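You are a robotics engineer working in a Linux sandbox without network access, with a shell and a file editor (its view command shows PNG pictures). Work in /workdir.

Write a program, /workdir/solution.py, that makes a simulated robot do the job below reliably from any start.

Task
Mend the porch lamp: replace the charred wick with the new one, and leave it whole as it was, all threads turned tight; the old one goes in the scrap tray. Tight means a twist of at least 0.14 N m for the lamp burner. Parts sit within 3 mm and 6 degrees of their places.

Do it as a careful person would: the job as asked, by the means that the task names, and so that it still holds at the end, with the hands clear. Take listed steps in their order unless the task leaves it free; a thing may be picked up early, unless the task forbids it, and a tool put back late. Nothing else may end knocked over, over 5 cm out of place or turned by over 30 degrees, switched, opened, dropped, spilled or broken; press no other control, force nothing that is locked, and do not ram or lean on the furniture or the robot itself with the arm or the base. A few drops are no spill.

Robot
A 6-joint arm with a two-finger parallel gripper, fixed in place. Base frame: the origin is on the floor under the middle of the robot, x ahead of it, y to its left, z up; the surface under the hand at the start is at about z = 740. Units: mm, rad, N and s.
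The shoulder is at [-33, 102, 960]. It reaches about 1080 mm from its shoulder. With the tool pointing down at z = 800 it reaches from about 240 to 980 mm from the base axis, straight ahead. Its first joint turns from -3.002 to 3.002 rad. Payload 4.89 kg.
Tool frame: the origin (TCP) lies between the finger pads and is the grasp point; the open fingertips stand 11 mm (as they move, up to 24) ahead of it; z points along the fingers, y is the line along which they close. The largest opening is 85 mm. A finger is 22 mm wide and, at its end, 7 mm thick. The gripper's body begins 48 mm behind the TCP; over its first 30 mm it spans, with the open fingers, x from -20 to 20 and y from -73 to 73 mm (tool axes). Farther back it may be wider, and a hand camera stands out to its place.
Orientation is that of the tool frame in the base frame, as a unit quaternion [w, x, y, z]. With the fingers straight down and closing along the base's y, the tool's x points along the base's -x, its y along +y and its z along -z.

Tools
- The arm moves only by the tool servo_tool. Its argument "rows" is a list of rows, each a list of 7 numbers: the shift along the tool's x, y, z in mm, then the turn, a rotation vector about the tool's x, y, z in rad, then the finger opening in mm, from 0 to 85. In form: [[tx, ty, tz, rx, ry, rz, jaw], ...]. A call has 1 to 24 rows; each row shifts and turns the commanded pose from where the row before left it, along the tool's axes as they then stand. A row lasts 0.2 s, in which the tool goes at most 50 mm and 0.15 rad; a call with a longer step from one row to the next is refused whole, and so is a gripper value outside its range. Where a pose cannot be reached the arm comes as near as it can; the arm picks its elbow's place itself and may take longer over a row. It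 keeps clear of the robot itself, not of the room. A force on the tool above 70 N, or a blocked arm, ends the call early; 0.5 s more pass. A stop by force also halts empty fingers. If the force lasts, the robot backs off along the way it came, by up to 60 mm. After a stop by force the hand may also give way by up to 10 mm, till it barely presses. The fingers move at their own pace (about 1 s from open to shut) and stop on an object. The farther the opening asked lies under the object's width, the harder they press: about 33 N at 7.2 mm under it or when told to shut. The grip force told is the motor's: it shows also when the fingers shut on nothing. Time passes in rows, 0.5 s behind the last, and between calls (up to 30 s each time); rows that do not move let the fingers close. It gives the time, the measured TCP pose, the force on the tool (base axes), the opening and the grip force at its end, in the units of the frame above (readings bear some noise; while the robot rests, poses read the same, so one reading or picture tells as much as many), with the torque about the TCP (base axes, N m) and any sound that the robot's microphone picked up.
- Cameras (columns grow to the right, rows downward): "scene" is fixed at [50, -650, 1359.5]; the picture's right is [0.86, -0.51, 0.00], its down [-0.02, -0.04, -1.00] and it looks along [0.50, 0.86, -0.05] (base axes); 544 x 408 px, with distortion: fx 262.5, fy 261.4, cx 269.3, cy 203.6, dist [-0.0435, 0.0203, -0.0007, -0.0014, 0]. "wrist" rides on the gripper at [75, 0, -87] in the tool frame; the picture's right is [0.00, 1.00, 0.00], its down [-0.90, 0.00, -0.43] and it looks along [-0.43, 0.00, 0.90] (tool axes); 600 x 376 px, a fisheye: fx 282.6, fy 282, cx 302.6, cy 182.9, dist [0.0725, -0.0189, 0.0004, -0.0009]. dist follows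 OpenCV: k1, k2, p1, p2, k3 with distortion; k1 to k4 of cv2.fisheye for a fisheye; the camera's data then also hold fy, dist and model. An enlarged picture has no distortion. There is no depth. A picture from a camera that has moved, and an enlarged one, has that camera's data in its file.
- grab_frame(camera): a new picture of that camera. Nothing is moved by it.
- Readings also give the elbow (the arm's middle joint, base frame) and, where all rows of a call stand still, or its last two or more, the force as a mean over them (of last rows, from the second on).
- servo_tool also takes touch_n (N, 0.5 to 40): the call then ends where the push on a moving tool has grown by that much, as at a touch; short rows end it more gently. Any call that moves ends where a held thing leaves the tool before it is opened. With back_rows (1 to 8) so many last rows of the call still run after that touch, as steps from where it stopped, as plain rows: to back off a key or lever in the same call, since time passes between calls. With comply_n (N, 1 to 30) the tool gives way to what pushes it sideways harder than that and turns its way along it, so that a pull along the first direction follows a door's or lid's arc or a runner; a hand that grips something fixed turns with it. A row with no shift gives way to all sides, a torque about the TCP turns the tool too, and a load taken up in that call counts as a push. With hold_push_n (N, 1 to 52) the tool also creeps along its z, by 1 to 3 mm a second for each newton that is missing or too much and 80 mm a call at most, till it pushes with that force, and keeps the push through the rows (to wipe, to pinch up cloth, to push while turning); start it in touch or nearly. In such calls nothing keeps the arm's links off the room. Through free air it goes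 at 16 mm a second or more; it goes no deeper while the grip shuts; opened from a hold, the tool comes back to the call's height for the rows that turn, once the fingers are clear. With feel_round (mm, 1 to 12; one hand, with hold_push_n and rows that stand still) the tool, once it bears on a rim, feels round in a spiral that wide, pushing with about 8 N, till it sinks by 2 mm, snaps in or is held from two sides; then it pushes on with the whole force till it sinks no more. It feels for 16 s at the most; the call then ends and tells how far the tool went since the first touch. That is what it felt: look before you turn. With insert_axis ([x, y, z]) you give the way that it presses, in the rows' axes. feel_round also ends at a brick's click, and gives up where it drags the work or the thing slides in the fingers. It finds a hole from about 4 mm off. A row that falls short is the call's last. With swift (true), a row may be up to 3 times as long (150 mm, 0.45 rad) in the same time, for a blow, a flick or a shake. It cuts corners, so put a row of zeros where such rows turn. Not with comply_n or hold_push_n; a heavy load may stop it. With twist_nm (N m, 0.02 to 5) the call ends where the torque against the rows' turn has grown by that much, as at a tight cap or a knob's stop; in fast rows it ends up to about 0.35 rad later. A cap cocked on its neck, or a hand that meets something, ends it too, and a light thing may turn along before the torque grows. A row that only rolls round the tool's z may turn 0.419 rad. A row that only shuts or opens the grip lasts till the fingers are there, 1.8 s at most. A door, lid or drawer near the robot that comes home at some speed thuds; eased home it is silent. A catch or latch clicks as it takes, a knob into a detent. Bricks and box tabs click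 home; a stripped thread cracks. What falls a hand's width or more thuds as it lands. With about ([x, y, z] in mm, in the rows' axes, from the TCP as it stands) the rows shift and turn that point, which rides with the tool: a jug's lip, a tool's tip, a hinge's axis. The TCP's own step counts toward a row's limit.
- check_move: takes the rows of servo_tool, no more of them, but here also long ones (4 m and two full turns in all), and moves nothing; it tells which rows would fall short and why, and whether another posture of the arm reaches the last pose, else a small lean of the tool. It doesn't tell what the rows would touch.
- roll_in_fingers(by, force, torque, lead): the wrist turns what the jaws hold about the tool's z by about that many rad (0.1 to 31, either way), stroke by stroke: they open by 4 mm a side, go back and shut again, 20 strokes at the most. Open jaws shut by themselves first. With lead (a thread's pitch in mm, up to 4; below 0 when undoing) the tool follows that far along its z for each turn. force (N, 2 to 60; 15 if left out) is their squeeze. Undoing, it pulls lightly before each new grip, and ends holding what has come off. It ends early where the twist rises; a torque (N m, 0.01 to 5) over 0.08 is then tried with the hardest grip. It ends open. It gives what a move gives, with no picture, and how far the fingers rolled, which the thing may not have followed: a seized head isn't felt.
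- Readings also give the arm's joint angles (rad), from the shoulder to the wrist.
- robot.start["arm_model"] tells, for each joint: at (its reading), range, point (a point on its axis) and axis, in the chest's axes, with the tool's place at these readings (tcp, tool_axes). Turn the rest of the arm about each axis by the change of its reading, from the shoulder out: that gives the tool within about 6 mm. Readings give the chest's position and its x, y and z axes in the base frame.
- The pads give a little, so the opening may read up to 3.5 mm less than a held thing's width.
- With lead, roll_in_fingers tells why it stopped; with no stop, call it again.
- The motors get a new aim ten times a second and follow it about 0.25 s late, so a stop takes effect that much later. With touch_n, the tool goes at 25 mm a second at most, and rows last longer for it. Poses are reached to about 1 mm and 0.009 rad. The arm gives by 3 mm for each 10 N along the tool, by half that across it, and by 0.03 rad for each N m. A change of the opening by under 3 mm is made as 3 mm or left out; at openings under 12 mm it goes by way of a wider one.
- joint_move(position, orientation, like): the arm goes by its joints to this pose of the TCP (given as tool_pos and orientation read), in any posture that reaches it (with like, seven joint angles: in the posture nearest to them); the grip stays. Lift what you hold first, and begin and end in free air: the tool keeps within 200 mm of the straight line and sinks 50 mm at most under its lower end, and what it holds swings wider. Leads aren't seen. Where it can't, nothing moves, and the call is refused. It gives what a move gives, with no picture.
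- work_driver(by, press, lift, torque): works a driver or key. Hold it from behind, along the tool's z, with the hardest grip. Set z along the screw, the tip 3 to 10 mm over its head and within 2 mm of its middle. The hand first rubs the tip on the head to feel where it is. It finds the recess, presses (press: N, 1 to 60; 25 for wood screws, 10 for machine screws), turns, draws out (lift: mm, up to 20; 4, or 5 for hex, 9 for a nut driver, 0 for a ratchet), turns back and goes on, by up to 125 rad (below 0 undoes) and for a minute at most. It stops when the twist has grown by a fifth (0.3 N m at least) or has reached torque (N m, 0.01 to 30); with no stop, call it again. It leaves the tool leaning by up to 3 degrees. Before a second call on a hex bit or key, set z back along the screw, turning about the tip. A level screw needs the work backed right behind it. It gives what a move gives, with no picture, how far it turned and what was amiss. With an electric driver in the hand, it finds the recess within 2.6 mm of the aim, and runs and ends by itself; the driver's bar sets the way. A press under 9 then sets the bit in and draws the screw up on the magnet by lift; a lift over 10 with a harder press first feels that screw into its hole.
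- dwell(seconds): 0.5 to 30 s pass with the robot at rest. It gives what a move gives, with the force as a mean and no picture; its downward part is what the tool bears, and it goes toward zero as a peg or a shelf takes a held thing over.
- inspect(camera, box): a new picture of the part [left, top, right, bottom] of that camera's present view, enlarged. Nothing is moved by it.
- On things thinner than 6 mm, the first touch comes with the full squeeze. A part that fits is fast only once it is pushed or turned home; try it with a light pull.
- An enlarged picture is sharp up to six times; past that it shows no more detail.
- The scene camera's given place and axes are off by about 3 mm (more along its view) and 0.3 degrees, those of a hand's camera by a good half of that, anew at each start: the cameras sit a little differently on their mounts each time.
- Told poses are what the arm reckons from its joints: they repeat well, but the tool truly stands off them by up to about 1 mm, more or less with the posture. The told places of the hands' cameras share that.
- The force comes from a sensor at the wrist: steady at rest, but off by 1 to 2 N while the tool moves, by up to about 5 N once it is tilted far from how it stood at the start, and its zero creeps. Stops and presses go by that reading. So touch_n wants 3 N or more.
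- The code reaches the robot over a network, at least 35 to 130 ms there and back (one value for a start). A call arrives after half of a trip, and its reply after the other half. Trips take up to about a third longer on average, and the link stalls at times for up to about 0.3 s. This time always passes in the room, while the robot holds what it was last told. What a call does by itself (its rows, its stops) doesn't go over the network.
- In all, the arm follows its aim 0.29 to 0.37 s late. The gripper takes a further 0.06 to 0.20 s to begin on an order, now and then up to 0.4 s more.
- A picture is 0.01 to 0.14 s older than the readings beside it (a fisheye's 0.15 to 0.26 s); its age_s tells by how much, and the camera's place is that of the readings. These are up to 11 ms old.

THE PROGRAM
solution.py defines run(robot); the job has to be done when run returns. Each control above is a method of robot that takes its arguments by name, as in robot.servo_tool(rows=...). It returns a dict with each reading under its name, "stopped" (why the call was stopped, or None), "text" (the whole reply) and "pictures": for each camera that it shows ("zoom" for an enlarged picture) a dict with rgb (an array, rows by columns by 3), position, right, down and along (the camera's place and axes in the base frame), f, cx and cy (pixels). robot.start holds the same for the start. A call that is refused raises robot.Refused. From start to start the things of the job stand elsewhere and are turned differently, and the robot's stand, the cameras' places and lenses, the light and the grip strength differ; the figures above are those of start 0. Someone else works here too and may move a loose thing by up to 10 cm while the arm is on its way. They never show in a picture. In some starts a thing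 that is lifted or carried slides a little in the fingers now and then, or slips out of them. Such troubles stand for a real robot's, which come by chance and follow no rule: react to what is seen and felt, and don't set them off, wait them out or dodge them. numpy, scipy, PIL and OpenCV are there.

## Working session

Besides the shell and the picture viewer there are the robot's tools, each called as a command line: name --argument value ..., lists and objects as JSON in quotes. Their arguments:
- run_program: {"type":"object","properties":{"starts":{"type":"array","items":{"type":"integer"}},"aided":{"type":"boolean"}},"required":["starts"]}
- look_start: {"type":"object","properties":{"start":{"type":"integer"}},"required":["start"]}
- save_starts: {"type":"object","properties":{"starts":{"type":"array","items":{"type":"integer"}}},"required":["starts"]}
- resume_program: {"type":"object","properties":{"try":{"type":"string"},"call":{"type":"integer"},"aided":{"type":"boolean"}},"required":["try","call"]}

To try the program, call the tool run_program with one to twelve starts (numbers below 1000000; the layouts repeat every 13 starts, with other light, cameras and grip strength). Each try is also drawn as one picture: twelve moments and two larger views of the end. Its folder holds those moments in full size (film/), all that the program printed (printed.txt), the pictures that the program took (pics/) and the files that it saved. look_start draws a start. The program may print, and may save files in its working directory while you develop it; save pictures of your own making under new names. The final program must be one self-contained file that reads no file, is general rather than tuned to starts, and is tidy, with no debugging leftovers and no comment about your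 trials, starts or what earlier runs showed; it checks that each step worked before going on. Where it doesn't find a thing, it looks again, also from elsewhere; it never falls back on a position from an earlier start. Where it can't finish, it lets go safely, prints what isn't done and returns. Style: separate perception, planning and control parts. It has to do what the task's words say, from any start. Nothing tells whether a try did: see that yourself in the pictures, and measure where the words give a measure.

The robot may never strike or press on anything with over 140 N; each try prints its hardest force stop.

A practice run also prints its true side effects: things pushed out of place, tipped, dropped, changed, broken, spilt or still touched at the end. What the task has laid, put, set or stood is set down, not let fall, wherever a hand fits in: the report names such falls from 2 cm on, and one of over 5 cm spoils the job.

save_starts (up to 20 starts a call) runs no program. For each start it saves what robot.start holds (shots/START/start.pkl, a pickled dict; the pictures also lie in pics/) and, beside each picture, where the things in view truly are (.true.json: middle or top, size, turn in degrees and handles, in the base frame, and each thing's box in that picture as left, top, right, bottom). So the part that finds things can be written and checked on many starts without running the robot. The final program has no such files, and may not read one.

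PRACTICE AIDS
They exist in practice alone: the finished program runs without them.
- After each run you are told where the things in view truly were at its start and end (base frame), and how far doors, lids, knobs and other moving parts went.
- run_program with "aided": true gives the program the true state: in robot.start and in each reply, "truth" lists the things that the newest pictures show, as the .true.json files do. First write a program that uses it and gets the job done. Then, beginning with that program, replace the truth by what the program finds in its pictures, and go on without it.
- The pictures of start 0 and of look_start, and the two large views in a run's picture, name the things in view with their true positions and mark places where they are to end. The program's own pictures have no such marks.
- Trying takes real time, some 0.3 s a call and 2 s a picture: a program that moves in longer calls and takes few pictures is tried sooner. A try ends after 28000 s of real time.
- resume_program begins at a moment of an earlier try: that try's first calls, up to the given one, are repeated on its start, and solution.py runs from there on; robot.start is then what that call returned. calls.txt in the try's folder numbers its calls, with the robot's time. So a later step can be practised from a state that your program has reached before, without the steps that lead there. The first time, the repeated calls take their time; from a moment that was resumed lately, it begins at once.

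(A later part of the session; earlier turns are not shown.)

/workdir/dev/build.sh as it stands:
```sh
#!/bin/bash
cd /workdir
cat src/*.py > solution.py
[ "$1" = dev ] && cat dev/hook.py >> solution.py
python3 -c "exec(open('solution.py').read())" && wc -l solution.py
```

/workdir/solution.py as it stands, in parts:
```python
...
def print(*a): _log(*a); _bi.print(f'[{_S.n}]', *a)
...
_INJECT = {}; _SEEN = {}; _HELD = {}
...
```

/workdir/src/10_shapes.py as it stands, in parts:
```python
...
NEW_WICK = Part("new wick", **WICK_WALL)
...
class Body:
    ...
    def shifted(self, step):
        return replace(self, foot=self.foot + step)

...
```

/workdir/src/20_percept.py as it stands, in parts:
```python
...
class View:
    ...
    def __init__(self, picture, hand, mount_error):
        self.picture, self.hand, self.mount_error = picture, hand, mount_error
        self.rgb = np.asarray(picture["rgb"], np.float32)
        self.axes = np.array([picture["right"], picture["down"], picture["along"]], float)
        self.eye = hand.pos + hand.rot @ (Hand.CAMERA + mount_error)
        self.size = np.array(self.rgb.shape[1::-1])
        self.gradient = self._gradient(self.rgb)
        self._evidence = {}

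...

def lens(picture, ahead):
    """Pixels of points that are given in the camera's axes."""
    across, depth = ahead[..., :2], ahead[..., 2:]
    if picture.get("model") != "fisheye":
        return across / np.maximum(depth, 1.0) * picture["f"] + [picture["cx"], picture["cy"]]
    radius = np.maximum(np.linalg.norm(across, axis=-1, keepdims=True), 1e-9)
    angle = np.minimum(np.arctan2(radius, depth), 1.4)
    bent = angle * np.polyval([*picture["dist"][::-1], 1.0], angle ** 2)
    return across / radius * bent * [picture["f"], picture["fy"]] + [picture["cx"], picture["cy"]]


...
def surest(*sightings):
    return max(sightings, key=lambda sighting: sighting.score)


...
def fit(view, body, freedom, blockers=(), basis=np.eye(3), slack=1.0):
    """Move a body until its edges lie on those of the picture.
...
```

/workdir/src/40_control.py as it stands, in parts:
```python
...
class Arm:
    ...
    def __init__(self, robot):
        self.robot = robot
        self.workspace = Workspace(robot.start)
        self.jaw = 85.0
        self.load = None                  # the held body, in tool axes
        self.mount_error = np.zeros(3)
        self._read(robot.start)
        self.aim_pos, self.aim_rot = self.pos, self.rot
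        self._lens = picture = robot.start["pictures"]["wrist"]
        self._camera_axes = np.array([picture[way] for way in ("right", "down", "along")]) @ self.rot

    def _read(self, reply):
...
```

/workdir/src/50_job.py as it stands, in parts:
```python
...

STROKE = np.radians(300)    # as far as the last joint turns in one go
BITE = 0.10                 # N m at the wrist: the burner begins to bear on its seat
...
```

run_program --starts '[112,201,202,203]' --aided true

```text
start 112: the program ran to its end; ended at 665 s after 373 calls; force stops 0; side effects: none; picture: runs/026_start112/film.png
truly, at the start (base frame, mm): lamp font middle [650.0, 555.0, 798.0], turned -42.0 degrees; new wick middle [528.0, 758.0, 761.0], turned -20.0 degrees; glass chimney middle [650.0, 555.0, 920.0], turned -42.0 degrees; enamel shade middle [650.0, 555.0, 916.0], turned -42.0 degrees; lamp burner middle [650.0, 555.0, 841.0], turned -42.0 degrees; scrap tray inside top [812.0, 424.0, 744.0], turned -43.0 degrees
truly, at the end (base frame, mm): lamp font middle [650.0, 555.0, 798.0], turned -42.0 degrees; flame spreader middle [650.0, 556.0, 858.0], turned -39.0 degrees; glass chimney middle [651.0, 555.0, 920.0], turned -42.0 degrees; enamel shade middle [651.0, 555.0, 916.0], turned -45.0 degrees; lamp burner middle [650.0, 555.0, 841.0], turned -58.0 degrees; charred wick middle [815.0, 424.0, 765.0], turned -60.0 degrees; scrap tray inside top [812.0, 424.0, 744.0], turned -43.0 degrees
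[373] The lamp is mended.

start 201: the program ran to its end; ended at 656 s after 376 calls; force stops 0; side effects: none; picture: runs/026_start201/film.png
truly, at the start (base frame, mm): lamp font middle [564.0, 606.0, 798.0], turned -59.0 degrees; new wick middle [341.0, 808.0, 770.0], turned -150.0 degrees; glass chimney middle [564.0, 606.0, 920.0], turned -59.0 degrees; enamel shade middle [564.0, 606.0, 916.0], turned -59.0 degrees; lamp burner middle [564.0, 606.0, 841.0], turned -59.0 degrees; scrap tray inside top [790.0, 467.0, 744.0], turned -53.0 degrees
truly, at the end (base frame, mm): lamp font middle [564.0, 606.0, 798.0], turned -60.0 degrees; flame spreader middle [564.0, 606.0, 858.0], turned -59.0 degrees; glass chimney middle [565.0, 606.0, 920.0], turned -59.0 degrees; enamel shade middle [565.0, 606.0, 916.0], turned -58.0 degrees; lamp burner middle [564.0, 606.0, 841.0], turned -79.0 degrees; charred wick middle [794.0, 470.0, 765.0], turned -76.0 degrees; scrap tray inside top [790.0, 467.0, 744.0], turned -53.0 degrees
[376] The lamp is mended.

start 202: the program ran to its end; ended at 672 s after 390 calls; force stops 0; side effects: none; picture: runs/026_start202/film.png
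truly, at the start (base frame, mm): lamp font middle [530.0, 578.0, 798.0], turned -51.0 degrees; new wick middle [373.0, 847.0, 770.0], turned -67.0 degrees; glass chimney middle [530.0, 578.0, 920.0], turned -51.0 degrees; enamel shade middle [530.0, 578.0, 916.0], turned -51.0 degrees; lamp burner middle [530.0, 578.0, 841.0], turned -51.0 degrees; scrap tray inside top [774.0, 477.0, 744.0], turned -15.0 degrees
truly, at the end (base frame, mm): lamp font middle [530.0, 578.0, 798.0], turned -51.0 degrees; flame spreader middle [529.0, 577.0, 858.0], turned -50.0 degrees; glass chimney middle [531.0, 578.0, 920.0], turned -51.0 degrees; enamel shade middle [531.0, 578.0, 916.0], turned -50.0 degrees; lamp burner middle [530.0, 578.0, 841.0], turned -76.0 degrees; charred wick middle [776.0, 479.0, 765.0], turned -67.0 degrees; scrap tray inside top [774.0, 477.0, 744.0], turned -15.0 degrees
[390] The lamp is mended.

start 203: the program ran to its end; ended at 646 s after 372 calls; force stops 0; side effects: none; picture: runs/026_start203/film.png
truly, at the start (base frame, mm): lamp font middle [650.0, 555.0, 798.0], turned -42.0 degrees; new wick middle [529.0, 758.0, 761.0], turned -20.0 degrees; glass chimney middle [650.0, 555.0, 920.0], turned -42.0 degrees; enamel shade middle [650.0, 555.0, 916.0], turned -42.0 degrees; lamp burner middle [650.0, 555.0, 841.0], turned -42.0 degrees; scrap tray inside top [812.0, 424.0, 744.0], turned -43.0 degrees
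truly, at the end (base frame, mm): lamp font middle [650.0, 555.0, 798.0], turned -43.0 degrees; flame spreader middle [650.0, 554.0, 858.0], turned -41.0 degrees; glass chimney middle [651.0, 554.0, 920.0], turned -41.0 degrees; enamel shade middle [651.0, 554.0, 916.0], turned -43.0 degrees; lamp burner middle [650.0, 555.0, 841.0], turned -58.0 degrees; charred wick middle [816.0, 424.0, 765.0], turned -56.0 degrees; scrap tray inside top [812.0, 424.0, 744.0], turned -43.0 degrees
[372] The lamp is mended.
```

```bash
cd /workdir && sh dev/build.sh dev && cat >> solution.py <<'EOF'
_INJECT.update({'burner': (1.5, -1.57)})
EOF
```

```text
1642 solution.py
```

run_program --starts '[204,205]' --aided true

```text
start 204: the program ran to its end; ended at 776 s after 429 calls; force stops 0; side effects: none; picture: runs/027_start204/film.png
truly, at the start (base frame, mm): lamp font middle [585.0, 657.0, 798.0], turned -34.0 degrees; new wick middle [498.0, 766.0, 770.0], turned 14.0 degrees; glass chimney middle [585.0, 657.0, 920.0], turned -34.0 degrees; enamel shade middle [585.0, 657.0, 916.0], turned -34.0 degrees; lamp burner middle [585.0, 657.0, 841.0], turned -34.0 degrees; scrap tray inside top [871.0, 432.0, 744.0], turned -57.0 degrees
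truly, at the end (base frame, mm): lamp font middle [587.0, 656.0, 798.0], turned -32.0 degrees; flame spreader middle [586.0, 656.0, 858.0], turned -34.0 degrees; glass chimney middle [587.0, 656.0, 920.0], turned -33.0 degrees; enamel shade middle [587.0, 656.0, 916.0], turned -34.0 degrees; lamp burner middle [587.0, 656.0, 841.0], turned 35.0 degrees; charred wick middle [873.0, 434.0, 765.0], turned -52.0 degrees; scrap tray inside top [871.0, 432.0, 744.0], turned -57.0 degrees
truly, parts that move: cake box left side turns from 90 (shut) to 0 (open) degrees: 0 at the start, 0 to 0 on the way, 0 at the end
[156] INJECT burner 1.5 -1.57
[163] Setback: the burner slipped out of the fingers.
[429] The lamp is mended.

start 205: the program ran to its end; ended at 750 s after 423 calls; force stops 0; side effects: none; picture: runs/027_start205/film.png
truly, at the start (base frame, mm): lamp font middle [615.0, 607.0, 798.0], turned -25.0 degrees; new wick middle [417.0, 811.0, 770.0], turned 22.0 degrees; glass chimney middle [615.0, 607.0, 920.0], turned -25.0 degrees; enamel shade middle [615.0, 607.0, 916.0], turned -25.0 degrees; lamp burner middle [615.0, 607.0, 841.0], turned -25.0 degrees; scrap tray inside top [822.0, 383.0, 744.0], turned -46.0 degrees
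truly, at the end (base frame, mm): lamp font middle [615.0, 607.0, 798.0], turned -25.0 degrees; flame spreader middle [615.0, 607.0, 858.0], turned -25.0 degrees; glass chimney middle [614.0, 607.0, 920.0], turned -24.0 degrees; enamel shade middle [614.0, 607.0, 916.0], turned -25.0 degrees; lamp burner middle [615.0, 607.0, 841.0], turned -117.0 degrees; charred wick middle [824.0, 385.0, 765.0], turned -45.0 degrees; scrap tray inside top [822.0, 383.0, 744.0], turned -46.0 degrees
[154] INJECT burner 1.5 -1.57
[161] Setback: the burner slipped out of the fingers.
[423] The lamp is mended.
```

```bash
cd /workdir && for r in 027_start204 027_start205; do echo == $r; grep -n "^#\|foot_first" runs/$r/log.txt | sed -n 18,70p | cut -c1-120 | tr '\n' ';'; echo; awk '/^# tighten/,/^# put_on/' runs/$r/log.txt | cut -c1-230 | tail -22; done
```

```text
== 027_start204
135:# unscrew burner;189:# set_down [733.98 324.02 740.  ];207:# take_off burner;213:  * foot_first [ 0.8  -0.6   0.01];218:  * foot_first [-0. -0. -1.];224:  * foot_first [-0. -0. -1.];225:# scrap charred wick;231:# pick charred wick [882.04 432.09 790.  ];239:# sight_tray;244:# set_down [873.97 433.65 744.  ];254:# scrap charred wick;259:# sight_tray;264:# put_on new wick;269:  * foot_first [0. 0. 1.];270:# pick new wick [586.34 657.29 876.  ];278:# insert;296:# put_on new wick;301:# put_on burner;308:  * foot_first [-0.  0. -1.];309:# turn_over burner;310:# pick burner;318:# set_down [293.98 544.02 740.  ] ;330:# put_on burner;336:  * foot_first [ 0. -0. -1.];337:# turn_over burner;338:# quarter_turn burner ;353:# put_on burner;359:  * foot_first [-0.06 -1.    0.  ];360:# turn_over burner;361:# quarter_turn burner ;376:# put_on burner;381:  * foot_first [0. 0. 1.];382:# pick burner [586.68 656.66 880.13];390:#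 insert;409:# put_on burner;414:# tighten burner;454:# put_on flame spreader;462:# pick flame spreader [587.02 655.9  882.99];470:# insert;489:# put_on flame spreader;494:# put_on glass chimney;499:# pick glass chimney [586.67 655.89 897.65];507:# insert;525:# put_on glass chimney;530:# put_on enamel shade;536:# pick enamel shade [ 586.2   655.48 1007.41];544:# insert;564:# put_on enamel shade;
   322 t592 n2 d[-1.  -0.2 -2.8] r-0.01 j64  -> [587.1, 655.7, 864.4] F[-0.6, 0.3, -0.6] Mz-0.01 g64.3/0.1 
   323 t593 n3 d[0. 0. 0.] r0.00 j64  -> [587.1, 655.6, 864.4] F[-0.44, 0.2, -0.54] Mz-0.02 g64.3/0.1 
   324 t595 n2 d[0. 0. 0.] r0.00 j36  -> [587.1, 656.0, 864.6] F[-0.51, 1.32, -0.2] Mz-0.02 g48.7/26.5 
   325 t603 n24 d[0. 0. 0.] r2.62 j36 {'hold_push_n': 5.0, 'twist_nm': 0.1} -> [586.4, 655.8, 863.4] F[-5.9, -1.6, 5.9] Mz0.06 g48.7/26.9 
   326 t609 n24 d[0. 0. 0.] r2.62 j36 {'hold_push_n': 5.0, 'twist_nm': 0.1} -> [586.7, 656.2, 862.2] F[-3.1, 1.5, 5.1] Mz0.02 g48.7/26.9 
   327 t611 n2 d[0. 0. 0.] r0.00 j64  -> [586.7, 656.2, 862.2] F[-0.52, 0.23, -0.23] Mz-0.01 g64.1/0.1 
   328 t614 n14 d[0. 0. 0.] r-5.23 j64  -> [587.4, 656.0, 859.4] F[-1.0, -0.4, -0.4] Mz-0.02 g64.1/0.0 
   329 t616 n2 d[0.3 0.3 0.5] r0.00 j64  -> [587.4, 656.0, 859.5] F[-1.0, -0.1, -0.7] Mz-0.01 g64.1/0.2 
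   330 t617 n2 d[-0.4  0.  -2.2] r-0.00 j64  -> [587.1, 655.2, 861.1] F[-0.6, 0.0, -0.4] Mz-0.01 g64.1/0.0 
   331 t618 n3 d[0. 0. 0.] r0.00 j64  -> [587.1, 655.2, 861.1] F[-0.63, -0.04, -0.67] Mz-0.01 g64.1/0.0 
   332 t620 n2 d[0. 0. 0.] r0.00 j36  -> [586.9, 656.3, 861.6] F[-0.68, 1.79, -0.47] Mz-0.02 g48.7/26.3 
   333 t627 n24 d[0. 0. 0.] r2.62 j36 {'hold_push_n': 5.0, 'twist_nm': 0.1} -> [586.4, 655.8, 860.2] F[-3.0, 0.2, 5.0] Mz0.03 g48.7/26.2 
   334 t629 n24 d[0. 0. 0.] r2.62 j36 {'hold_push_n': 5.0, 'twist_nm': 0.1} -> [586.3, 655.9, 860.0] F[-0.8, -0.1, -0.4] Mz-0.14 g48.7/27.0 stopped in row 5: the torque grew by the amount asked; the c
   335 t630 n1 d[0. 0. 0.] r0.04 j36  -> [586.3, 655.9, 860.0] F[-0.1, -0.3, -0.6] Mz0.17 g48.7/26.8 
   336 t631 n1 d[0. 0. 0.] r0.04 j36  -> [586.3, 655.9, 860.0] F[-0.4, 0.5, -0.4] Mz0.24 g48.7/26.7 
   337 t632 n1 d[0. 0. 0.] r0.04 j36  -> [586.2, 655.9, 860.0] F[0.0, -0.1, -0.7] Mz0.24 g48.7/26.5 
   338 t633 n1 d[0. 0. 0.] r0.04 j36  -> [586.2, 655.9, 859.9] F[0.0, -0.1, -0.5] Mz0.25 g48.7/26.6 
   339 t634 n1 d[0. 0. 0.] r0.04 j36  -> [586.2, 655.9, 859.9] F[-0.4, 0.1, -0.3] Mz0.26 g48.7/26.9 
   340 t635 n1 d[0. 0. 0.] r0.04 j36  -> [586.2, 656.0, 859.9] F[-0.3, 0.3, -0.9] Mz0.25 g48.7/27.3 
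   341 t636 n1 d[0. 0. 0.] r0.04 j36  -> [586.0, 655.9, 859.9] F[-1.0, -0.6, -0.4] Mz0.64 g48.7/26.7 
   342 t637 n2 d[0. 0. 0.] r0.00 j64  -> [585.9, 656.0, 859.9] F[-0.77, 0.18, -0.45] Mz0.01 g64.1/0.0 
# put_on flame spreader
== 027_start205
135:# unscrew burner;187:# set_down [754.59 226.83 740.  ];204:# take_off burner;210:  * foot_first [ 0.73 -0.68  0.  ];215:  * foot_first [ 0.11 -0.08  0.99];216:# search_table burner [764.32 230.99 762.5 ];224:  * foot_first [ 0.9  -0.43  0.  ];230:  * foot_first [ 0.9  -0.43  0.  ];231:# scrap charred wick;237:# pick charred wick [835.07 381.96 790.  ];245:# sight_tray;251:# set_down [825.07 384.46 744.  ];261:# scrap charred wick;266:# sight_tray;271:# put_on new wick;278:  * foot_first [-0.  0.  1.];279:# pick new wick [615.21 606.76 876.  ];287:# insert;305:# put_on new wick;310:# put_on burner;317:  * foot_first [ 0.9  -0.43  0.  ];318:# turn_over burner;319:# pick burner;327:# set_down [304.59 526.83 740.  ] ;339:# put_on burner;345:  * foot_first [-0.09 -1.    0.  ];346:# turn_over burner;347:# quarter_turn burner ;362:# put_on burner;367:  * foot_first [-0.  0.  1.];368:# pick burner [615.46 607.37 880.25];376:# insert;395:# put_on burner;400:# tighten burner;440:# put_on flame spreader;448:# pick flame spreader [615.02 606.62 884.05];456:# insert;480:# put_on flame spreader;485:# put_on glass chimney;490:# pick glass chimney [615.37 607.59 897.54];498:# insert;516:# put_on glass chimney;521:# put_on enamel shade;527:# pick enamel shade [ 614.99  606.87 1007.33];535:# insert;554:# put_on enamel shade;
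   312 t559 n2 d[ 0.1  0.6 -3.2] r-0.00 j64  -> [614.9, 607.1, 864.5] F[0.6, -1.3, -0.5] Mz-0.01 g64.4/0.0 
   313 t561 n3 d[0. 0. 0.] r0.00 j64  -> [614.9, 607.1, 864.4] F[0.68, -1.4, -0.54] Mz-0.01 g64.4/0.2 
   314 t562 n2 d[0. 0. 0.] r0.00 j36  -> [615.0, 606.8, 864.6] F[0.99, -1.45, -0.34] Mz-0.02 g48.8/34.0 
   315 t570 n24 d[0. 0. 0.] r2.62 j36 {'hold_push_n': 5.0, 'twist_nm': 0.1} -> [615.7, 606.7, 863.4] F[-0.7, -1.8, 4.6] Mz0.02 g48.8/33.5 
   316 t576 n24 d[0. 0. 0.] r2.62 j36 {'hold_push_n': 5.0, 'twist_nm': 0.1} -> [615.2, 606.5, 862.4] F[-0.8, -1.3, 4.3] Mz0.03 g48.8/33.6 
   317 t578 n2 d[0. 0. 0.] r0.00 j64  -> [615.2, 606.5, 862.4] F[0.11, -0.69, -0.9] Mz0.01 g64.4/0.2 
   318 t581 n14 d[0. 0. 0.] r-5.23 j64  -> [615.3, 606.7, 859.6] F[0.4, 1.0, -1.3] Mz0.0 g64.4/0.2 
   319 t582 n2 d[-0.2 -0.1  0.1] r0.00 j64  -> [615.2, 606.7, 859.5] F[0.2, 0.9, -1.1] Mz-0.01 g64.4/0.0 
   320 t584 n2 d[-0.2  0.1 -2.8] r0.00 j64  -> [615.2, 606.9, 861.6] F[0.8, -0.6, -0.2] Mz0.0 g64.4/0.0 
   321 t585 n3 d[0. 0. 0.] r0.00 j64  -> [615.1, 606.9, 861.6] F[0.58, -0.45, -0.17] Mz-0.01 g64.4/0.1 
   322 t587 n2 d[0. 0. 0.] r0.00 j36  -> [615.3, 606.7, 862.4] F[0.46, -0.22, -0.19] Mz0.01 g47.6/33.6 
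   323 t592 n24 d[0. 0. 0.] r2.62 j36 {'hold_push_n': 5.0, 'twist_nm': 0.1} -> [614.6, 606.2, 861.3] F[-1.2, -0.2, 5.0] Mz0.06 g46.4/33.2 
   324 t593 n24 d[0. 0. 0.] r2.61 j36 {'hold_push_n': 5.0, 'twist_nm': 0.1} -> [614.5, 606.4, 861.2] F[1.3, -0.3, 0.2] Mz-0.17 g46.4/33.1 stopped in row 4: the torque grew by the amount asked; the c
   325 t594 n1 d[0. 0. 0.] r0.04 j36  -> [614.5, 606.4, 861.2] F[0.5, -0.5, -0.7] Mz0.19 g46.4/32.8 
   326 t595 n1 d[0. 0. 0.] r0.04 j36  -> [614.5, 606.4, 861.2] F[1.0, 0.0, 0.1] Mz0.2 g46.4/33.1 
   327 t596 n1 d[0. 0. 0.] r0.04 j36  -> [614.5, 606.5, 861.1] F[0.3, -0.8, -1.3] Mz0.22 g46.4/32.9 
   328 t597 n1 d[0. 0. 0.] r0.04 j36  -> [614.4, 606.5, 861.1] F[0.3, -0.1, -0.6] Mz0.25 g46.4/33.3 
   329 t598 n1 d[0. 0. 0.] r0.04 j36  -> [614.4, 606.5, 861.1] F[1.0, -0.7, -1.0] Mz0.25 g46.4/32.5 
   330 t599 n1 d[0. 0. 0.] r0.04 j36  -> [614.4, 606.6, 861.1] F[1.8, -0.3, -1.2] Mz0.25 g46.4/32.9 
   331 t600 n1 d[0. 0. 0.] r0.04 j36  -> [614.4, 606.6, 861.1] F[1.4, -1.0, -1.4] Mz0.61 g46.4/33.4 
   332 t601 n2 d[0. 0. 0.] r0.00 j64  -> [614.4, 606.6, 861.0] F[1.25, -0.03, -1.11] Mz-0.01 g63.9/0.1 
# put_on flame spreader
```

View /workdir/runs/027_start204/film.png

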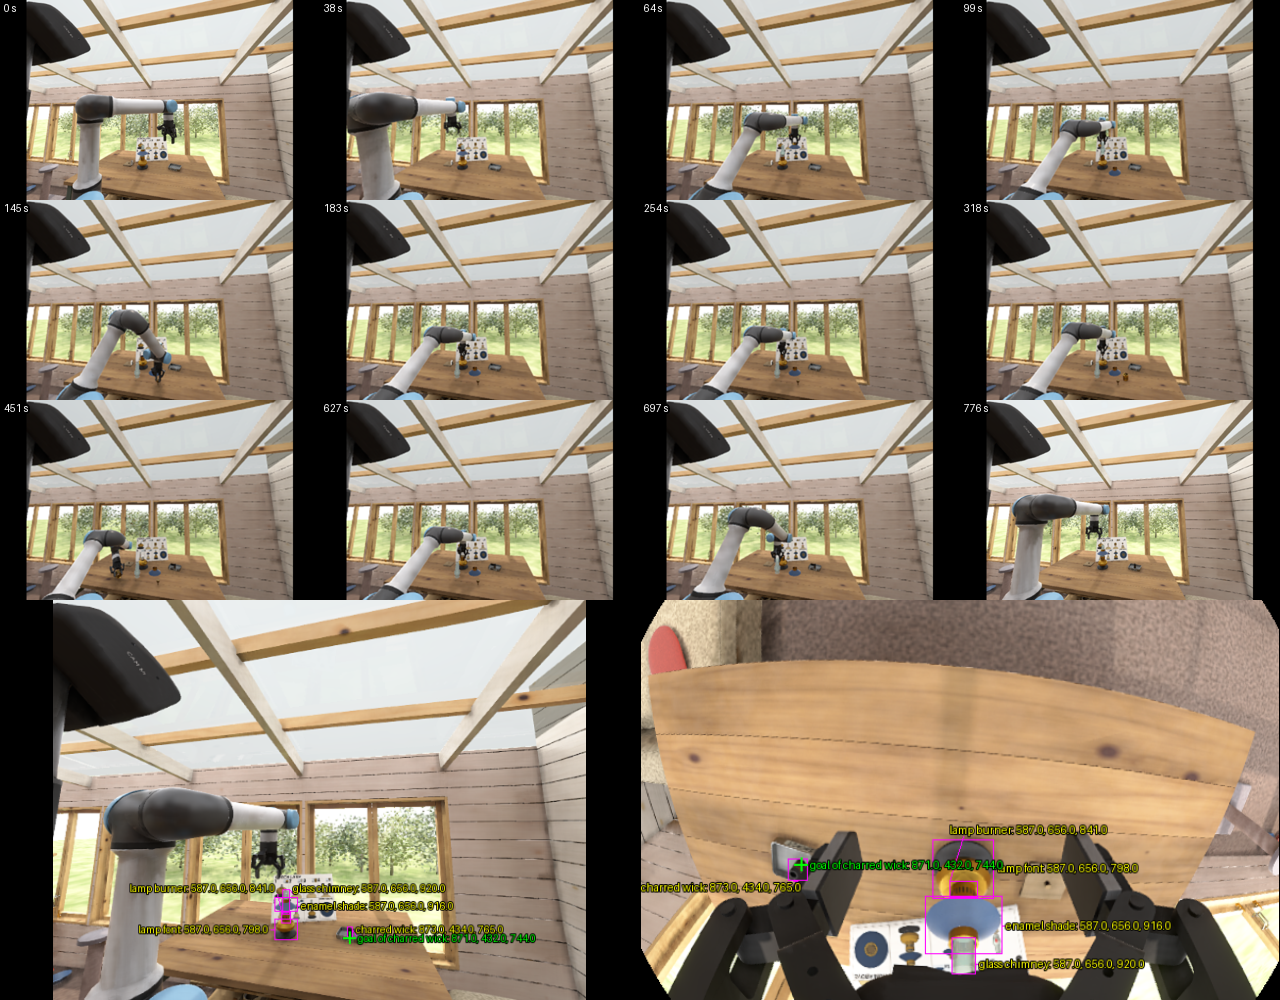

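```bash
cd /workdir && sh dev/build.sh && awk 'length > 100 {print FILENAME": "FNR": "length": "$0}' src/*.py; python3 -m pyflakes solution.py 2>&1 | head; python3 - <<'EOF'
import ast,re,collections
s=open('/workdir/solution.py').read()
t=ast.parse(s)
names=[n.name for n in ast.walk(t) if isinstance(n,(ast.FunctionDef,ast.ClassDef))]
names+=[x.id for n in ast.walk(t) if isinstance(n,ast.Assign) for tg in n.targets for x in ast.walk(tg) if isinstance(x,ast.Name)]
names+=[x.attr for n in ast.walk(t) if isinstance(n,ast.Assign) for tg in n.targets for x in ast.walk(tg) if isinstance(x,ast.Attribute)]
for n in sorted(set(names)):
    if len(re.findall(r'\b'+n+r'\b',s))<2: print('unused',n)
EOF
cat dev/build.sh
```

```text
1543 solution.py
src/10_shapes.py: 286: 102:         return self.pos[2] + self.rot[2, 2] * self.tip - abs(self.rot[2, :2]) @ [11, self.gap / 2 + 7]
src/10_shapes.py: 292: 101:             balls += [((0, side * (self.gap / 2 + 7), self.tip - 13), 14), ((0, side * 52, -35), 26)]
src/20_percept.py: 182: 103:         others = [fit(view, body.shifted(sign * min(spread, 1.5) * way), freedom, blockers, basis, 0.8)
src/30_plan.py: 153: 102:         wick = world.places[NEW_WICK].middle    # the board by the wick is hard to tell from the table
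src/40_control.py: 24: 101:         self._camera_axes = np.array([picture[way] for way in ("right", "down", "along")]) @ self.rot
src/40_control.py: 60: 103:             reply = self.robot.servo_tool(rows=[[*row, self.jaw] for row in batch.tolist()], **options)
src/50_job.py: 57: 101:         for aside, radius, lean in ((0, 495, 0.3), (0.4, 495, 0.3), (0, 560, 0.0), (-0.4, 495, 0.3)):
python3.13: No module named pyflakes
unused __post_init__
#!/bin/bash
cd /workdir
cat src/*.py > solution.py
[ "$1" = dev ] && cat dev/hook.py >> solution.py
python3 -c "exec(open('solution.py').read())" && wc -l solution.py
```

```bash
cd /workdir && python3 - <<'EOF'
def sub(p, old, new):
    s=open(p).read(); assert old in s, (p, old); open(p,'w').write(s.replace(old,new))
sub('src/10_shapes.py','''        return self.pos[2] + self.rot[2, 2] * self.tip - abs(self.rot[2, :2]) @ [11, self.gap / 2 + 7]
''','''        corner = abs(self.rot[2, :2]) @ [11, self.gap / 2 + 7]
        return self.pos[2] + self.rot[2, 2] * self.tip - corner
''')
sub('src/10_shapes.py','''            balls += [((0, side * (self.gap / 2 + 7), self.tip - 13), 14), ((0, side * 52, -35), 26)]
''','''            balls += [((0, side * (self.gap / 2 + 7), self.tip - 13), 14),
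                      ((0, side * 52, -35), 26)]
''')
sub('src/20_percept.py','''        others = [fit(view, body.shifted(sign * min(spread, 1.5) * way), freedom, blockers, basis, 0.8)
                  for way, spread in zip(basis.T, freedom) for sign in (-1, 1)]
        best = surest(best, *others)
''','''        starts = [body.shifted(sign * min(spread, 1.5) * way)
                  for way, spread in zip(basis.T, freedom) for sign in (-1, 1)]
        best = surest(best, *(fit(view, each, freedom, blockers, basis, 0.8) for each in starts))
''')
sub('src/30_plan.py','''        wick = world.places[NEW_WICK].middle    # the board by the wick is hard to tell from the table
        self.off_board = np.minimum(np.linalg.norm(self.points - wick, axis=1), 250)
''','''        board = world.places[NEW_WICK].middle    # wooden too, and so hard to tell from the table
        self.off_board = np.minimum(np.linalg.norm(self.points - board, axis=1), 250)
''')
sub('src/40_control.py','''        self._lens = picture = robot.start["pictures"]["wrist"]
        self._camera_axes = np.array([picture[way] for way in ("right", "down", "along")]) @ self.rot
''','''        self._lens = robot.start["pictures"]["wrist"]
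        self._camera_axes = camera_axes(self._lens) @ self.rot
''')
sub('src/40_control.py','''            reply = self.robot.servo_tool(rows=[[*row, self.jaw] for row in batch.tolist()], **options)
''','''            with_jaw = [[*row, self.jaw] for row in batch.tolist()]
            reply = self.robot.servo_tool(rows=with_jaw, **options)
''')
sub('src/20_percept.py','''        self.axes = np.array([picture["right"], picture["down"], picture["along"]], float)
''','''        self.axes = camera_axes(picture)
''')
sub('src/20_percept.py','''def lens(picture, ahead):
''','''def camera_axes(picture):
    return np.array([picture["right"], picture["down"], picture["along"]], float)


def lens(picture, ahead):
''')
sub('src/50_job.py','''        for aside, radius, lean in ((0, 495, 0.3), (0.4, 495, 0.3), (0, 560, 0.0), (-0.4, 495, 0.3)):
''','''        for aside, radius, lean in LOOKOUTS:
''')
sub('src/50_job.py','''STROKE = np.radians(300)''','''LOOKOUTS = ((0.0, 495, 0.3), (0.4, 495, 0.3), (0.0, 560, 0.0), (-0.4, 495, 0.3))
STROKE = np.radians(300)''')
EOF
sh dev/build.sh; grep -n -B4 -A1 "^# =====\|^def find_fallen" solution.py | head -80; sh dev/build.sh dev
```

```text
1551 solution.py
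65-def wrap(angle):
66-    return (angle + np.pi) % (2 * np.pi) - np.pi
67-
68-
69:# ======================================================================================
70-# Shapes: every part of the lamp is a solid of revolution
71:# ======================================================================================
72-
--
309-        enter, leave = crossings.min(axis=1).max(axis=2), crossings.max(axis=1).min(axis=2)
310-        return ((enter < leave) & (enter < 1) & (leave > 0)).any(axis=0)
311-
312-
313:# ======================================================================================
314-# Perception: pictures in, places of things out
315:# ======================================================================================
316-
--
540-    return moved if moved.score > unmoved.score + 0.08 else unmoved
541-
542-
543-
544:def find_fallen(view, part, near, half, blockers=()):
545-    """Look for a part that lies on its side or stands on its head, within half of a point."""
--
693-    def tray_leads(self):
694-        return [patch for patch in sorted(self.patches(self.pale), key=lambda patch: -patch.filled)
695-                if 80 < patch.breadth < 150 and 110 < patch.length < 190 and patch.filled > 0.7]
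696-
697:# ======================================================================================
698-# Planning: what is where, where things are to go, and how the hand gets there
699:# ======================================================================================
700-
--
915-    goal = Body.resting(load.part, point, tilt, np.arctan2(axis[1], axis[0]))
916-    rot = turn_between(axis, goal.axis) @ rot
917-    return goal.foot - rot @ load.foot, rot
918-
919:# ======================================================================================
920-# Control: the arm, the jaws and the hand camera
921:# ======================================================================================
922-
--
1080-        picture = self.robot.inspect(camera="wrist", box=box)["pictures"]["zoom"]
1081-        return View(picture, self.hand, self.mount_error)
1082-
1083-
1084:# ======================================================================================
1085-# The job
1086:# ======================================================================================
1087-
1650 solution.py
```

```bash
cd /workdir && python3 - <<'EOF'
import glob
files=sorted(glob.glob('src/*.py'))
for i,f in enumerate(files):
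    s=open(f).read().strip('\n')+'\n'
    open(f,'w').write(('\n\n' if i else '')+s)
p='src/50_job.py'; s=open(p).read()
s=s.replace('''LOOKOUTS = ((0.0, 495, 0.3), (0.4, 495, 0.3), (0.0, 560, 0.0), (-0.4, 495, 0.3))
''','''# Where the hand goes for wide views: how far aside, how far from the shoulder, and its lean.
LOOKOUTS = ((0.0, 495, 0.3), (0.4, 495, 0.3), (0.0, 560, 0.0), (-0.4, 495, 0.3))
''')
open(p,'w').write(s)
EOF
sh dev/build.sh dev
```

```text
1652 solution.py
```

run_program --starts '[206,207,208,209,210,211,212,213,214,215,216,217]' --aided true

```text
start 206: the program ran to its end; ended at 692 s after 376 calls; force stops 0; side effects: none; picture: runs/028_start206/film.png
truly, at the start (base frame, mm): lamp font middle [460.0, 626.0, 798.0], turned -49.0 degrees; new wick middle [346.0, 661.0, 770.0], turned -174.0 degrees; glass chimney middle [460.0, 626.0, 920.0], turned -49.0 degrees; enamel shade middle [460.0, 626.0, 916.0], turned -49.0 degrees; lamp burner middle [460.0, 626.0, 841.0], turned -49.0 degrees; scrap tray inside top [741.0, 345.0, 744.0], turned -77.0 degrees; scrap tray middle [741.0, 345.0, 752.0], turned -77.0 degrees
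truly, at the end (base frame, mm): lamp font middle [460.0, 625.0, 798.0], turned -49.0 degrees; flame spreader middle [460.0, 626.0, 858.0], turned -48.0 degrees; glass chimney middle [460.0, 626.0, 920.0], turned -49.0 degrees; enamel shade middle [460.0, 626.0, 916.0], turned -49.0 degrees; lamp burner middle [460.0, 625.0, 841.0], turned -70.0 degrees; charred wick middle [744.0, 346.0, 765.0], turned -78.0 degrees; scrap tray inside top [741.0, 345.0, 744.0], turned -77.0 degrees
[376] The lamp is mended.

start 207: the program ran to its end; ended at 793 s after 460 calls; force stops 0; side effects: none; picture: runs/028_start207/film.png
truly, at the start (base frame, mm): lamp font middle [595.0, 608.0, 798.0], turned -70.0 degrees; new wick middle [266.0, 759.0, 751.0], turned -40.0 degrees; glass chimney middle [595.0, 608.0, 920.0], turned -70.0 degrees; enamel shade middle [595.0, 608.0, 916.0], turned -70.0 degrees; lamp burner middle [595.0, 608.0, 841.0], turned -70.0 degrees; scrap tray inside top [730.0, 409.0, 744.0], turned -34.0 degrees
truly, at the end (base frame, mm): lamp font middle [595.0, 608.0, 798.0], turned -70.0 degrees; flame spreader middle [595.0, 607.0, 858.0], turned 45.0 degrees; glass chimney middle [595.0, 608.0, 920.0], turned -69.0 degrees; enamel shade middle [595.0, 608.0, 915.0], turned -73.0 degrees; lamp burner middle [595.0, 608.0, 841.0], turned -84.0 degrees; charred wick middle [734.0, 410.0, 765.0], turned -95.0 degrees; scrap tray inside top [730.0, 409.0, 744.0], turned -34.0 degrees
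[84] LOST at [795.9, 190.7, 923.9] foot 871.9808722058841 dz [  57. -454.   -1.]
[85] Setback: the flame spreader slipped out of the fingers.
[409] SLIDE? glass chimney tool [  0.6   -0.33 132.77] moved [-0.26 -0.57 12.54] swing 0.007 sup 0.85
[460] The lamp is mended.

start 208: the program ran to its end; ended at 692 s after 403 calls; force stops 0; side effects: none; picture: runs/028_start208/film.png
truly, at the start (base frame, mm): lamp font middle [437.0, 567.0, 798.0], turned 22.0 degrees; new wick middle [407.0, 835.0, 751.0], turned 136.0 degrees; glass chimney middle [437.0, 567.0, 920.0], turned 22.0 degrees; enamel shade middle [437.0, 567.0, 916.0], turned 22.0 degrees; lamp burner middle [437.0, 567.0, 841.0], turned 22.0 degrees; scrap tray inside top [726.0, 400.0, 744.0], turned -50.0 degrees
truly, at the end (base frame, mm): lamp font middle [437.0, 567.0, 798.0], turned 22.0 degrees; flame spreader middle [437.0, 567.0, 858.0], turned 21.0 degrees; glass chimney middle [437.0, 568.0, 920.0], turned 21.0 degrees; enamel shade middle [437.0, 568.0, 916.0], turned 22.0 degrees; lamp burner middle [437.0, 567.0, 841.0], turned 1.0 degrees; charred wick middle [728.0, 400.0, 765.0], turned -4.0 degrees; scrap tray inside top [726.0, 400.0, 744.0], turned -50.0 degrees
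[403] The lamp is mended.

start 209: the program ran to its end; ended at 648 s after 374 calls; force stops 0; side effects: none; picture: runs/028_start209/film.png
truly, at the start (base frame, mm): lamp font middle [578.0, 670.0, 798.0], turned -39.0 degrees; new wick middle [413.0, 737.0, 770.0], turned 143.0 degrees; glass chimney middle [578.0, 670.0, 920.0], turned -39.0 degrees; enamel shade middle [578.0, 670.0, 916.0], turned -39.0 degrees; lamp burner middle [578.0, 670.0, 841.0], turned -39.0 degrees; scrap tray inside top [838.0, 421.0, 744.0], turned -49.0 degrees
truly, at the end (base frame, mm): lamp font middle [578.0, 670.0, 798.0], turned -39.0 degrees; flame spreader middle [578.0, 669.0, 858.0], turned -39.0 degrees; glass chimney middle [578.0, 669.0, 920.0], turned -39.0 degrees; enamel shade middle [578.0, 669.0, 916.0], turned -38.0 degrees; lamp burner middle [578.0, 670.0, 841.0], turned -60.0 degrees; charred wick middle [841.0, 422.0, 765.0], turned -62.0 degrees; scrap tray inside top [838.0, 421.0, 744.0], turned -49.0 degrees
[374] The lamp is mended.

start 210: the program ran to its end; ended at 674 s after 380 calls; force stops 0; side effects: none; picture: runs/028_start210/film.png
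truly, at the start (base frame, mm): lamp font middle [627.0, 632.0, 798.0], turned -31.0 degrees; new wick middle [319.0, 856.0, 761.0], turned -68.0 degrees; glass chimney middle [627.0, 632.0, 920.0], turned -31.0 degrees; enamel shade middle [627.0, 632.0, 916.0], turned -31.0 degrees; lamp burner middle [627.0, 632.0, 841.0], turned -31.0 degrees; charred wick middle [627.0, 632.0, 839.0], turned -31.0 degrees; scrap tray inside top [785.0, 519.0, 744.0], turned -21.0 degrees
truly, at the end (base frame, mm): lamp font middle [627.0, 632.0, 798.0], turned -31.0 degrees; flame spreader middle [627.0, 631.0, 858.0], turned -31.0 degrees; glass chimney middle [628.0, 633.0, 920.0], turned -30.0 degrees; enamel shade middle [628.0, 633.0, 916.0], turned -31.0 degrees; lamp burner middle [627.0, 632.0, 841.0], turned -49.0 degrees; charred wick middle [788.0, 521.0, 765.0], turned -44.0 degrees; scrap tray inside top [785.0, 519.0, 744.0], turned -21.0 degrees
truly, parts that move: cake box left side turns from 90 (shut) to 0 (open) degrees: 0 at the start, 0 to 0 on the way, 0 at the end
[380] The lamp is mended.

start 211: the program ran to its end; ended at 639 s after 370 calls; force stops 0; side effects: none; picture: runs/028_start211/film.png
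truly, at the start (base frame, mm): lamp font middle [664.0, 507.0, 798.0], turned 11.0 degrees; new wick middle [386.0, 732.0, 761.0], turned 93.0 degrees; glass chimney middle [664.0, 507.0, 920.0], turned 11.0 degrees; enamel shade middle [664.0, 507.0, 916.0], turned 11.0 degrees; lamp burner middle [664.0, 507.0, 841.0], turned 11.0 degrees; scrap tray inside top [734.0, 311.0, 744.0], turned -24.0 degrees
truly, at the end (base frame, mm): lamp font middle [664.0, 507.0, 798.0], turned 10.0 degrees; flame spreader middle [664.0, 507.0, 858.0], turned 12.0 degrees; glass chimney middle [665.0, 507.0, 920.0], turned 10.0 degrees; enamel shade middle [665.0, 507.0, 916.0], turned 11.0 degrees; lamp burner middle [664.0, 507.0, 841.0], turned -15.0 degrees; charred wick middle [737.0, 312.0, 765.0], turned -5.0 degrees; scrap tray inside top [734.0, 311.0, 744.0], turned -24.0 degrees
truly, parts that move: cake box left front ear turns from 90 (shut) to 0 (open) degrees: -0 at the start, -0 to -0 on the way, -0 at the end; cake box left side turns from 90 (shut) to 0 (open) degrees: 0 at the start, 0 to 0 on the way, 0 at the end; cake box left lid wing turns from 90 (shut) to 0 (open) degrees: 0 at the start, 0 to 0 on the way, 0 at the end
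[370] The lamp is mended.

start 212: the program ran to its end; ended at 751 s after 410 calls; force stops 0; side effects: none; picture: runs/028_start212/film.png
truly, at the start (base frame, mm): lamp font middle [648.0, 569.0, 798.0], turned -60.0 degrees; new wick middle [418.0, 814.0, 751.0], turned 147.0 degrees; glass chimney middle [648.0, 569.0, 920.0], turned -60.0 degrees; enamel shade middle [648.0, 569.0, 916.0], turned -60.0 degrees; lamp burner middle [648.0, 569.0, 841.0], turned -60.0 degrees; scrap tray inside top [800.0, 381.0, 744.0], turned -47.0 degrees
truly, at the end (base frame, mm): lamp font middle [647.0, 568.0, 798.0], turned -60.0 degrees; flame spreader middle [647.0, 569.0, 858.0], turned -58.0 degrees; glass chimney middle [648.0, 569.0, 920.0], turned -60.0 degrees; enamel shade middle [648.0, 569.0, 916.0], turned -59.0 degrees; lamp burner middle [647.0, 568.0, 841.0], turned -84.0 degrees; charred wick middle [804.0, 382.0, 765.0], turned -75.0 degrees; scrap tray inside top [800.0, 381.0, 744.0], turned -47.0 degrees
[410] The lamp is mended.

start 213: the program ran to its end; ended at 664 s after 379 calls; force stops 0; side effects: none; picture: runs/028_start213/film.png
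truly, at the start (base frame, mm): lamp font middle [543.0, 533.0, 798.0], turned -105.0 degrees; new wick middle [462.0, 736.0, 770.0], turned 33.0 degrees; glass chimney middle [543.0, 533.0, 920.0], turned -105.0 degrees; enamel shade middle [543.0, 533.0, 916.0], turned -105.0 degrees; lamp burner middle [543.0, 533.0, 841.0], turned -105.0 degrees; scrap tray inside top [797.0, 316.0, 744.0], turned -33.0 degrees
truly, at the end (base frame, mm): lamp font middle [543.0, 533.0, 798.0], turned -105.0 degrees; flame spreader middle [543.0, 532.0, 858.0], turned -105.0 degrees; glass chimney middle [545.0, 532.0, 920.0], turned -105.0 degrees; enamel shade middle [545.0, 532.0, 916.0], turned -106.0 degrees; lamp burner middle [543.0, 533.0, 841.0], turned -127.0 degrees; charred wick middle [800.0, 317.0, 765.0], turned -130.0 degrees; scrap tray inside top [797.0, 316.0, 744.0], turned -33.0 degrees
truly, parts that move: cake box left lid wing turns from 90 (shut) to 0 (open) degrees: 0 at the start, 0 to 0 on the way, 0 at the end
[379] The lamp is mended.

start 214: the program ran to its end; ended at 649 s after 369 calls; force stops 0; side effects: none; picture: runs/028_start214/film.png
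truly, at the start (base frame, mm): lamp font middle [564.0, 606.0, 798.0], turned -59.0 degrees; new wick middle [341.0, 808.0, 770.0], turned -150.0 degrees; glass chimney middle [564.0, 606.0, 920.0], turned -59.0 degrees; enamel shade middle [564.0, 606.0, 916.0], turned -59.0 degrees; lamp burner middle [564.0, 606.0, 841.0], turned -59.0 degrees; scrap tray inside top [790.0, 467.0, 744.0], turned -53.0 degrees
truly, at the end (base frame, mm): lamp font middle [564.0, 606.0, 798.0], turned -59.0 degrees; flame spreader middle [564.0, 606.0, 858.0], turned -59.0 degrees; glass chimney middle [565.0, 606.0, 920.0], turned -59.0 degrees; enamel shade middle [565.0, 606.0, 916.0], turned -59.0 degrees; lamp burner middle [564.0, 606.0, 841.0], turned -77.0 degrees; charred wick middle [793.0, 469.0, 765.0], turned -76.0 degrees; scrap tray inside top [790.0, 467.0, 744.0], turned -53.0 degrees
[369] The lamp is mended.

start 215: the program ran to its end; ended at 649 s after 378 calls; force stops 0; side effects: none; picture: runs/028_start215/film.png
truly, at the start (base frame, mm): lamp font middle [530.0, 578.0, 798.0], turned -51.0 degrees; new wick middle [373.0, 847.0, 770.0], turned -67.0 degrees; glass chimney middle [530.0, 578.0, 920.0], turned -51.0 degrees; enamel shade middle [530.0, 578.0, 916.0], turned -51.0 degrees; lamp burner middle [530.0, 578.0, 841.0], turned -51.0 degrees; scrap tray inside top [774.0, 477.0, 744.0], turned -15.0 degrees
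truly, at the end (base frame, mm): lamp font middle [529.0, 578.0, 798.0], turned -52.0 degrees; flame spreader middle [529.0, 578.0, 858.0], turned -50.0 degrees; glass chimney middle [530.0, 578.0, 920.0], turned -51.0 degrees; enamel shade middle [530.0, 578.0, 916.0], turned -50.0 degrees; lamp burner middle [529.0, 578.0, 841.0], turned -78.0 degrees; charred wick middle [776.0, 478.0, 765.0], turned -67.0 degrees; scrap tray inside top [774.0, 477.0, 744.0], turned -15.0 degrees
[378] The lamp is mended.

start 216: the program ran to its end; ended at 664 s after 378 calls; force stops 0; side effects: none; picture: runs/028_start216/film.png
truly, at the start (base frame, mm): lamp font middle [650.0, 555.0, 798.0], turned -42.0 degrees; new wick middle [529.0, 758.0, 761.0], turned -20.0 degrees; glass chimney middle [650.0, 555.0, 920.0], turned -42.0 degrees; enamel shade middle [650.0, 555.0, 916.0], turned -42.0 degrees; lamp burner middle [650.0, 555.0, 841.0], turned -42.0 degrees; scrap tray inside top [812.0, 424.0, 744.0], turned -43.0 degrees
truly, at the end (base frame, mm): lamp font middle [650.0, 554.0, 798.0], turned -42.0 degrees; flame spreader middle [650.0, 555.0, 858.0], turned -41.0 degrees; glass chimney middle [650.0, 555.0, 920.0], turned -41.0 degrees; enamel shade middle [650.0, 555.0, 916.0], turned -42.0 degrees; lamp burner middle [650.0, 554.0, 841.0], turned -61.0 degrees; charred wick middle [814.0, 424.0, 765.0], turned -56.0 degrees; scrap tray inside top [812.0, 424.0, 744.0], turned -43.0 degrees
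[378] The lamp is mended.

start 217: the program ran to its end; ended at 648 s after 380 calls; force stops 0; side effects: none; picture: runs/028_start217/film.png
truly, at the start (base frame, mm): lamp font middle [586.0, 656.0, 798.0], turned -34.0 degrees; new wick middle [498.0, 766.0, 770.0], turned 14.0 degrees; glass chimney middle [586.0, 656.0, 920.0], turned -34.0 degrees; enamel shade middle [586.0, 656.0, 916.0], turned -34.0 degrees; lamp burner middle [586.0, 656.0, 841.0], turned -34.0 degrees; scrap tray inside top [871.0, 432.0, 744.0], turned -57.0 degrees
truly, at the end (base frame, mm): lamp font middle [585.0, 656.0, 798.0], turned -34.0 degrees; flame spreader middle [585.0, 657.0, 858.0], turned -33.0 degrees; glass chimney middle [585.0, 656.0, 920.0], turned -33.0 degrees; enamel shade middle [585.0, 656.0, 915.0], turned -39.0 degrees; lamp burner middle [585.0, 656.0, 841.0], turned -52.0 degrees; charred wick middle [875.0, 432.0, 765.0], turned -58.0 degrees; scrap tray inside top [871.0, 432.0, 744.0], turned -57.0 degrees
truly, parts that move: cake box left side turns from 90 (shut) to 0 (open) degrees: 0 at the start, 0 to 0 on the way, 0 at the end
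[380] The lamp is mended.
```

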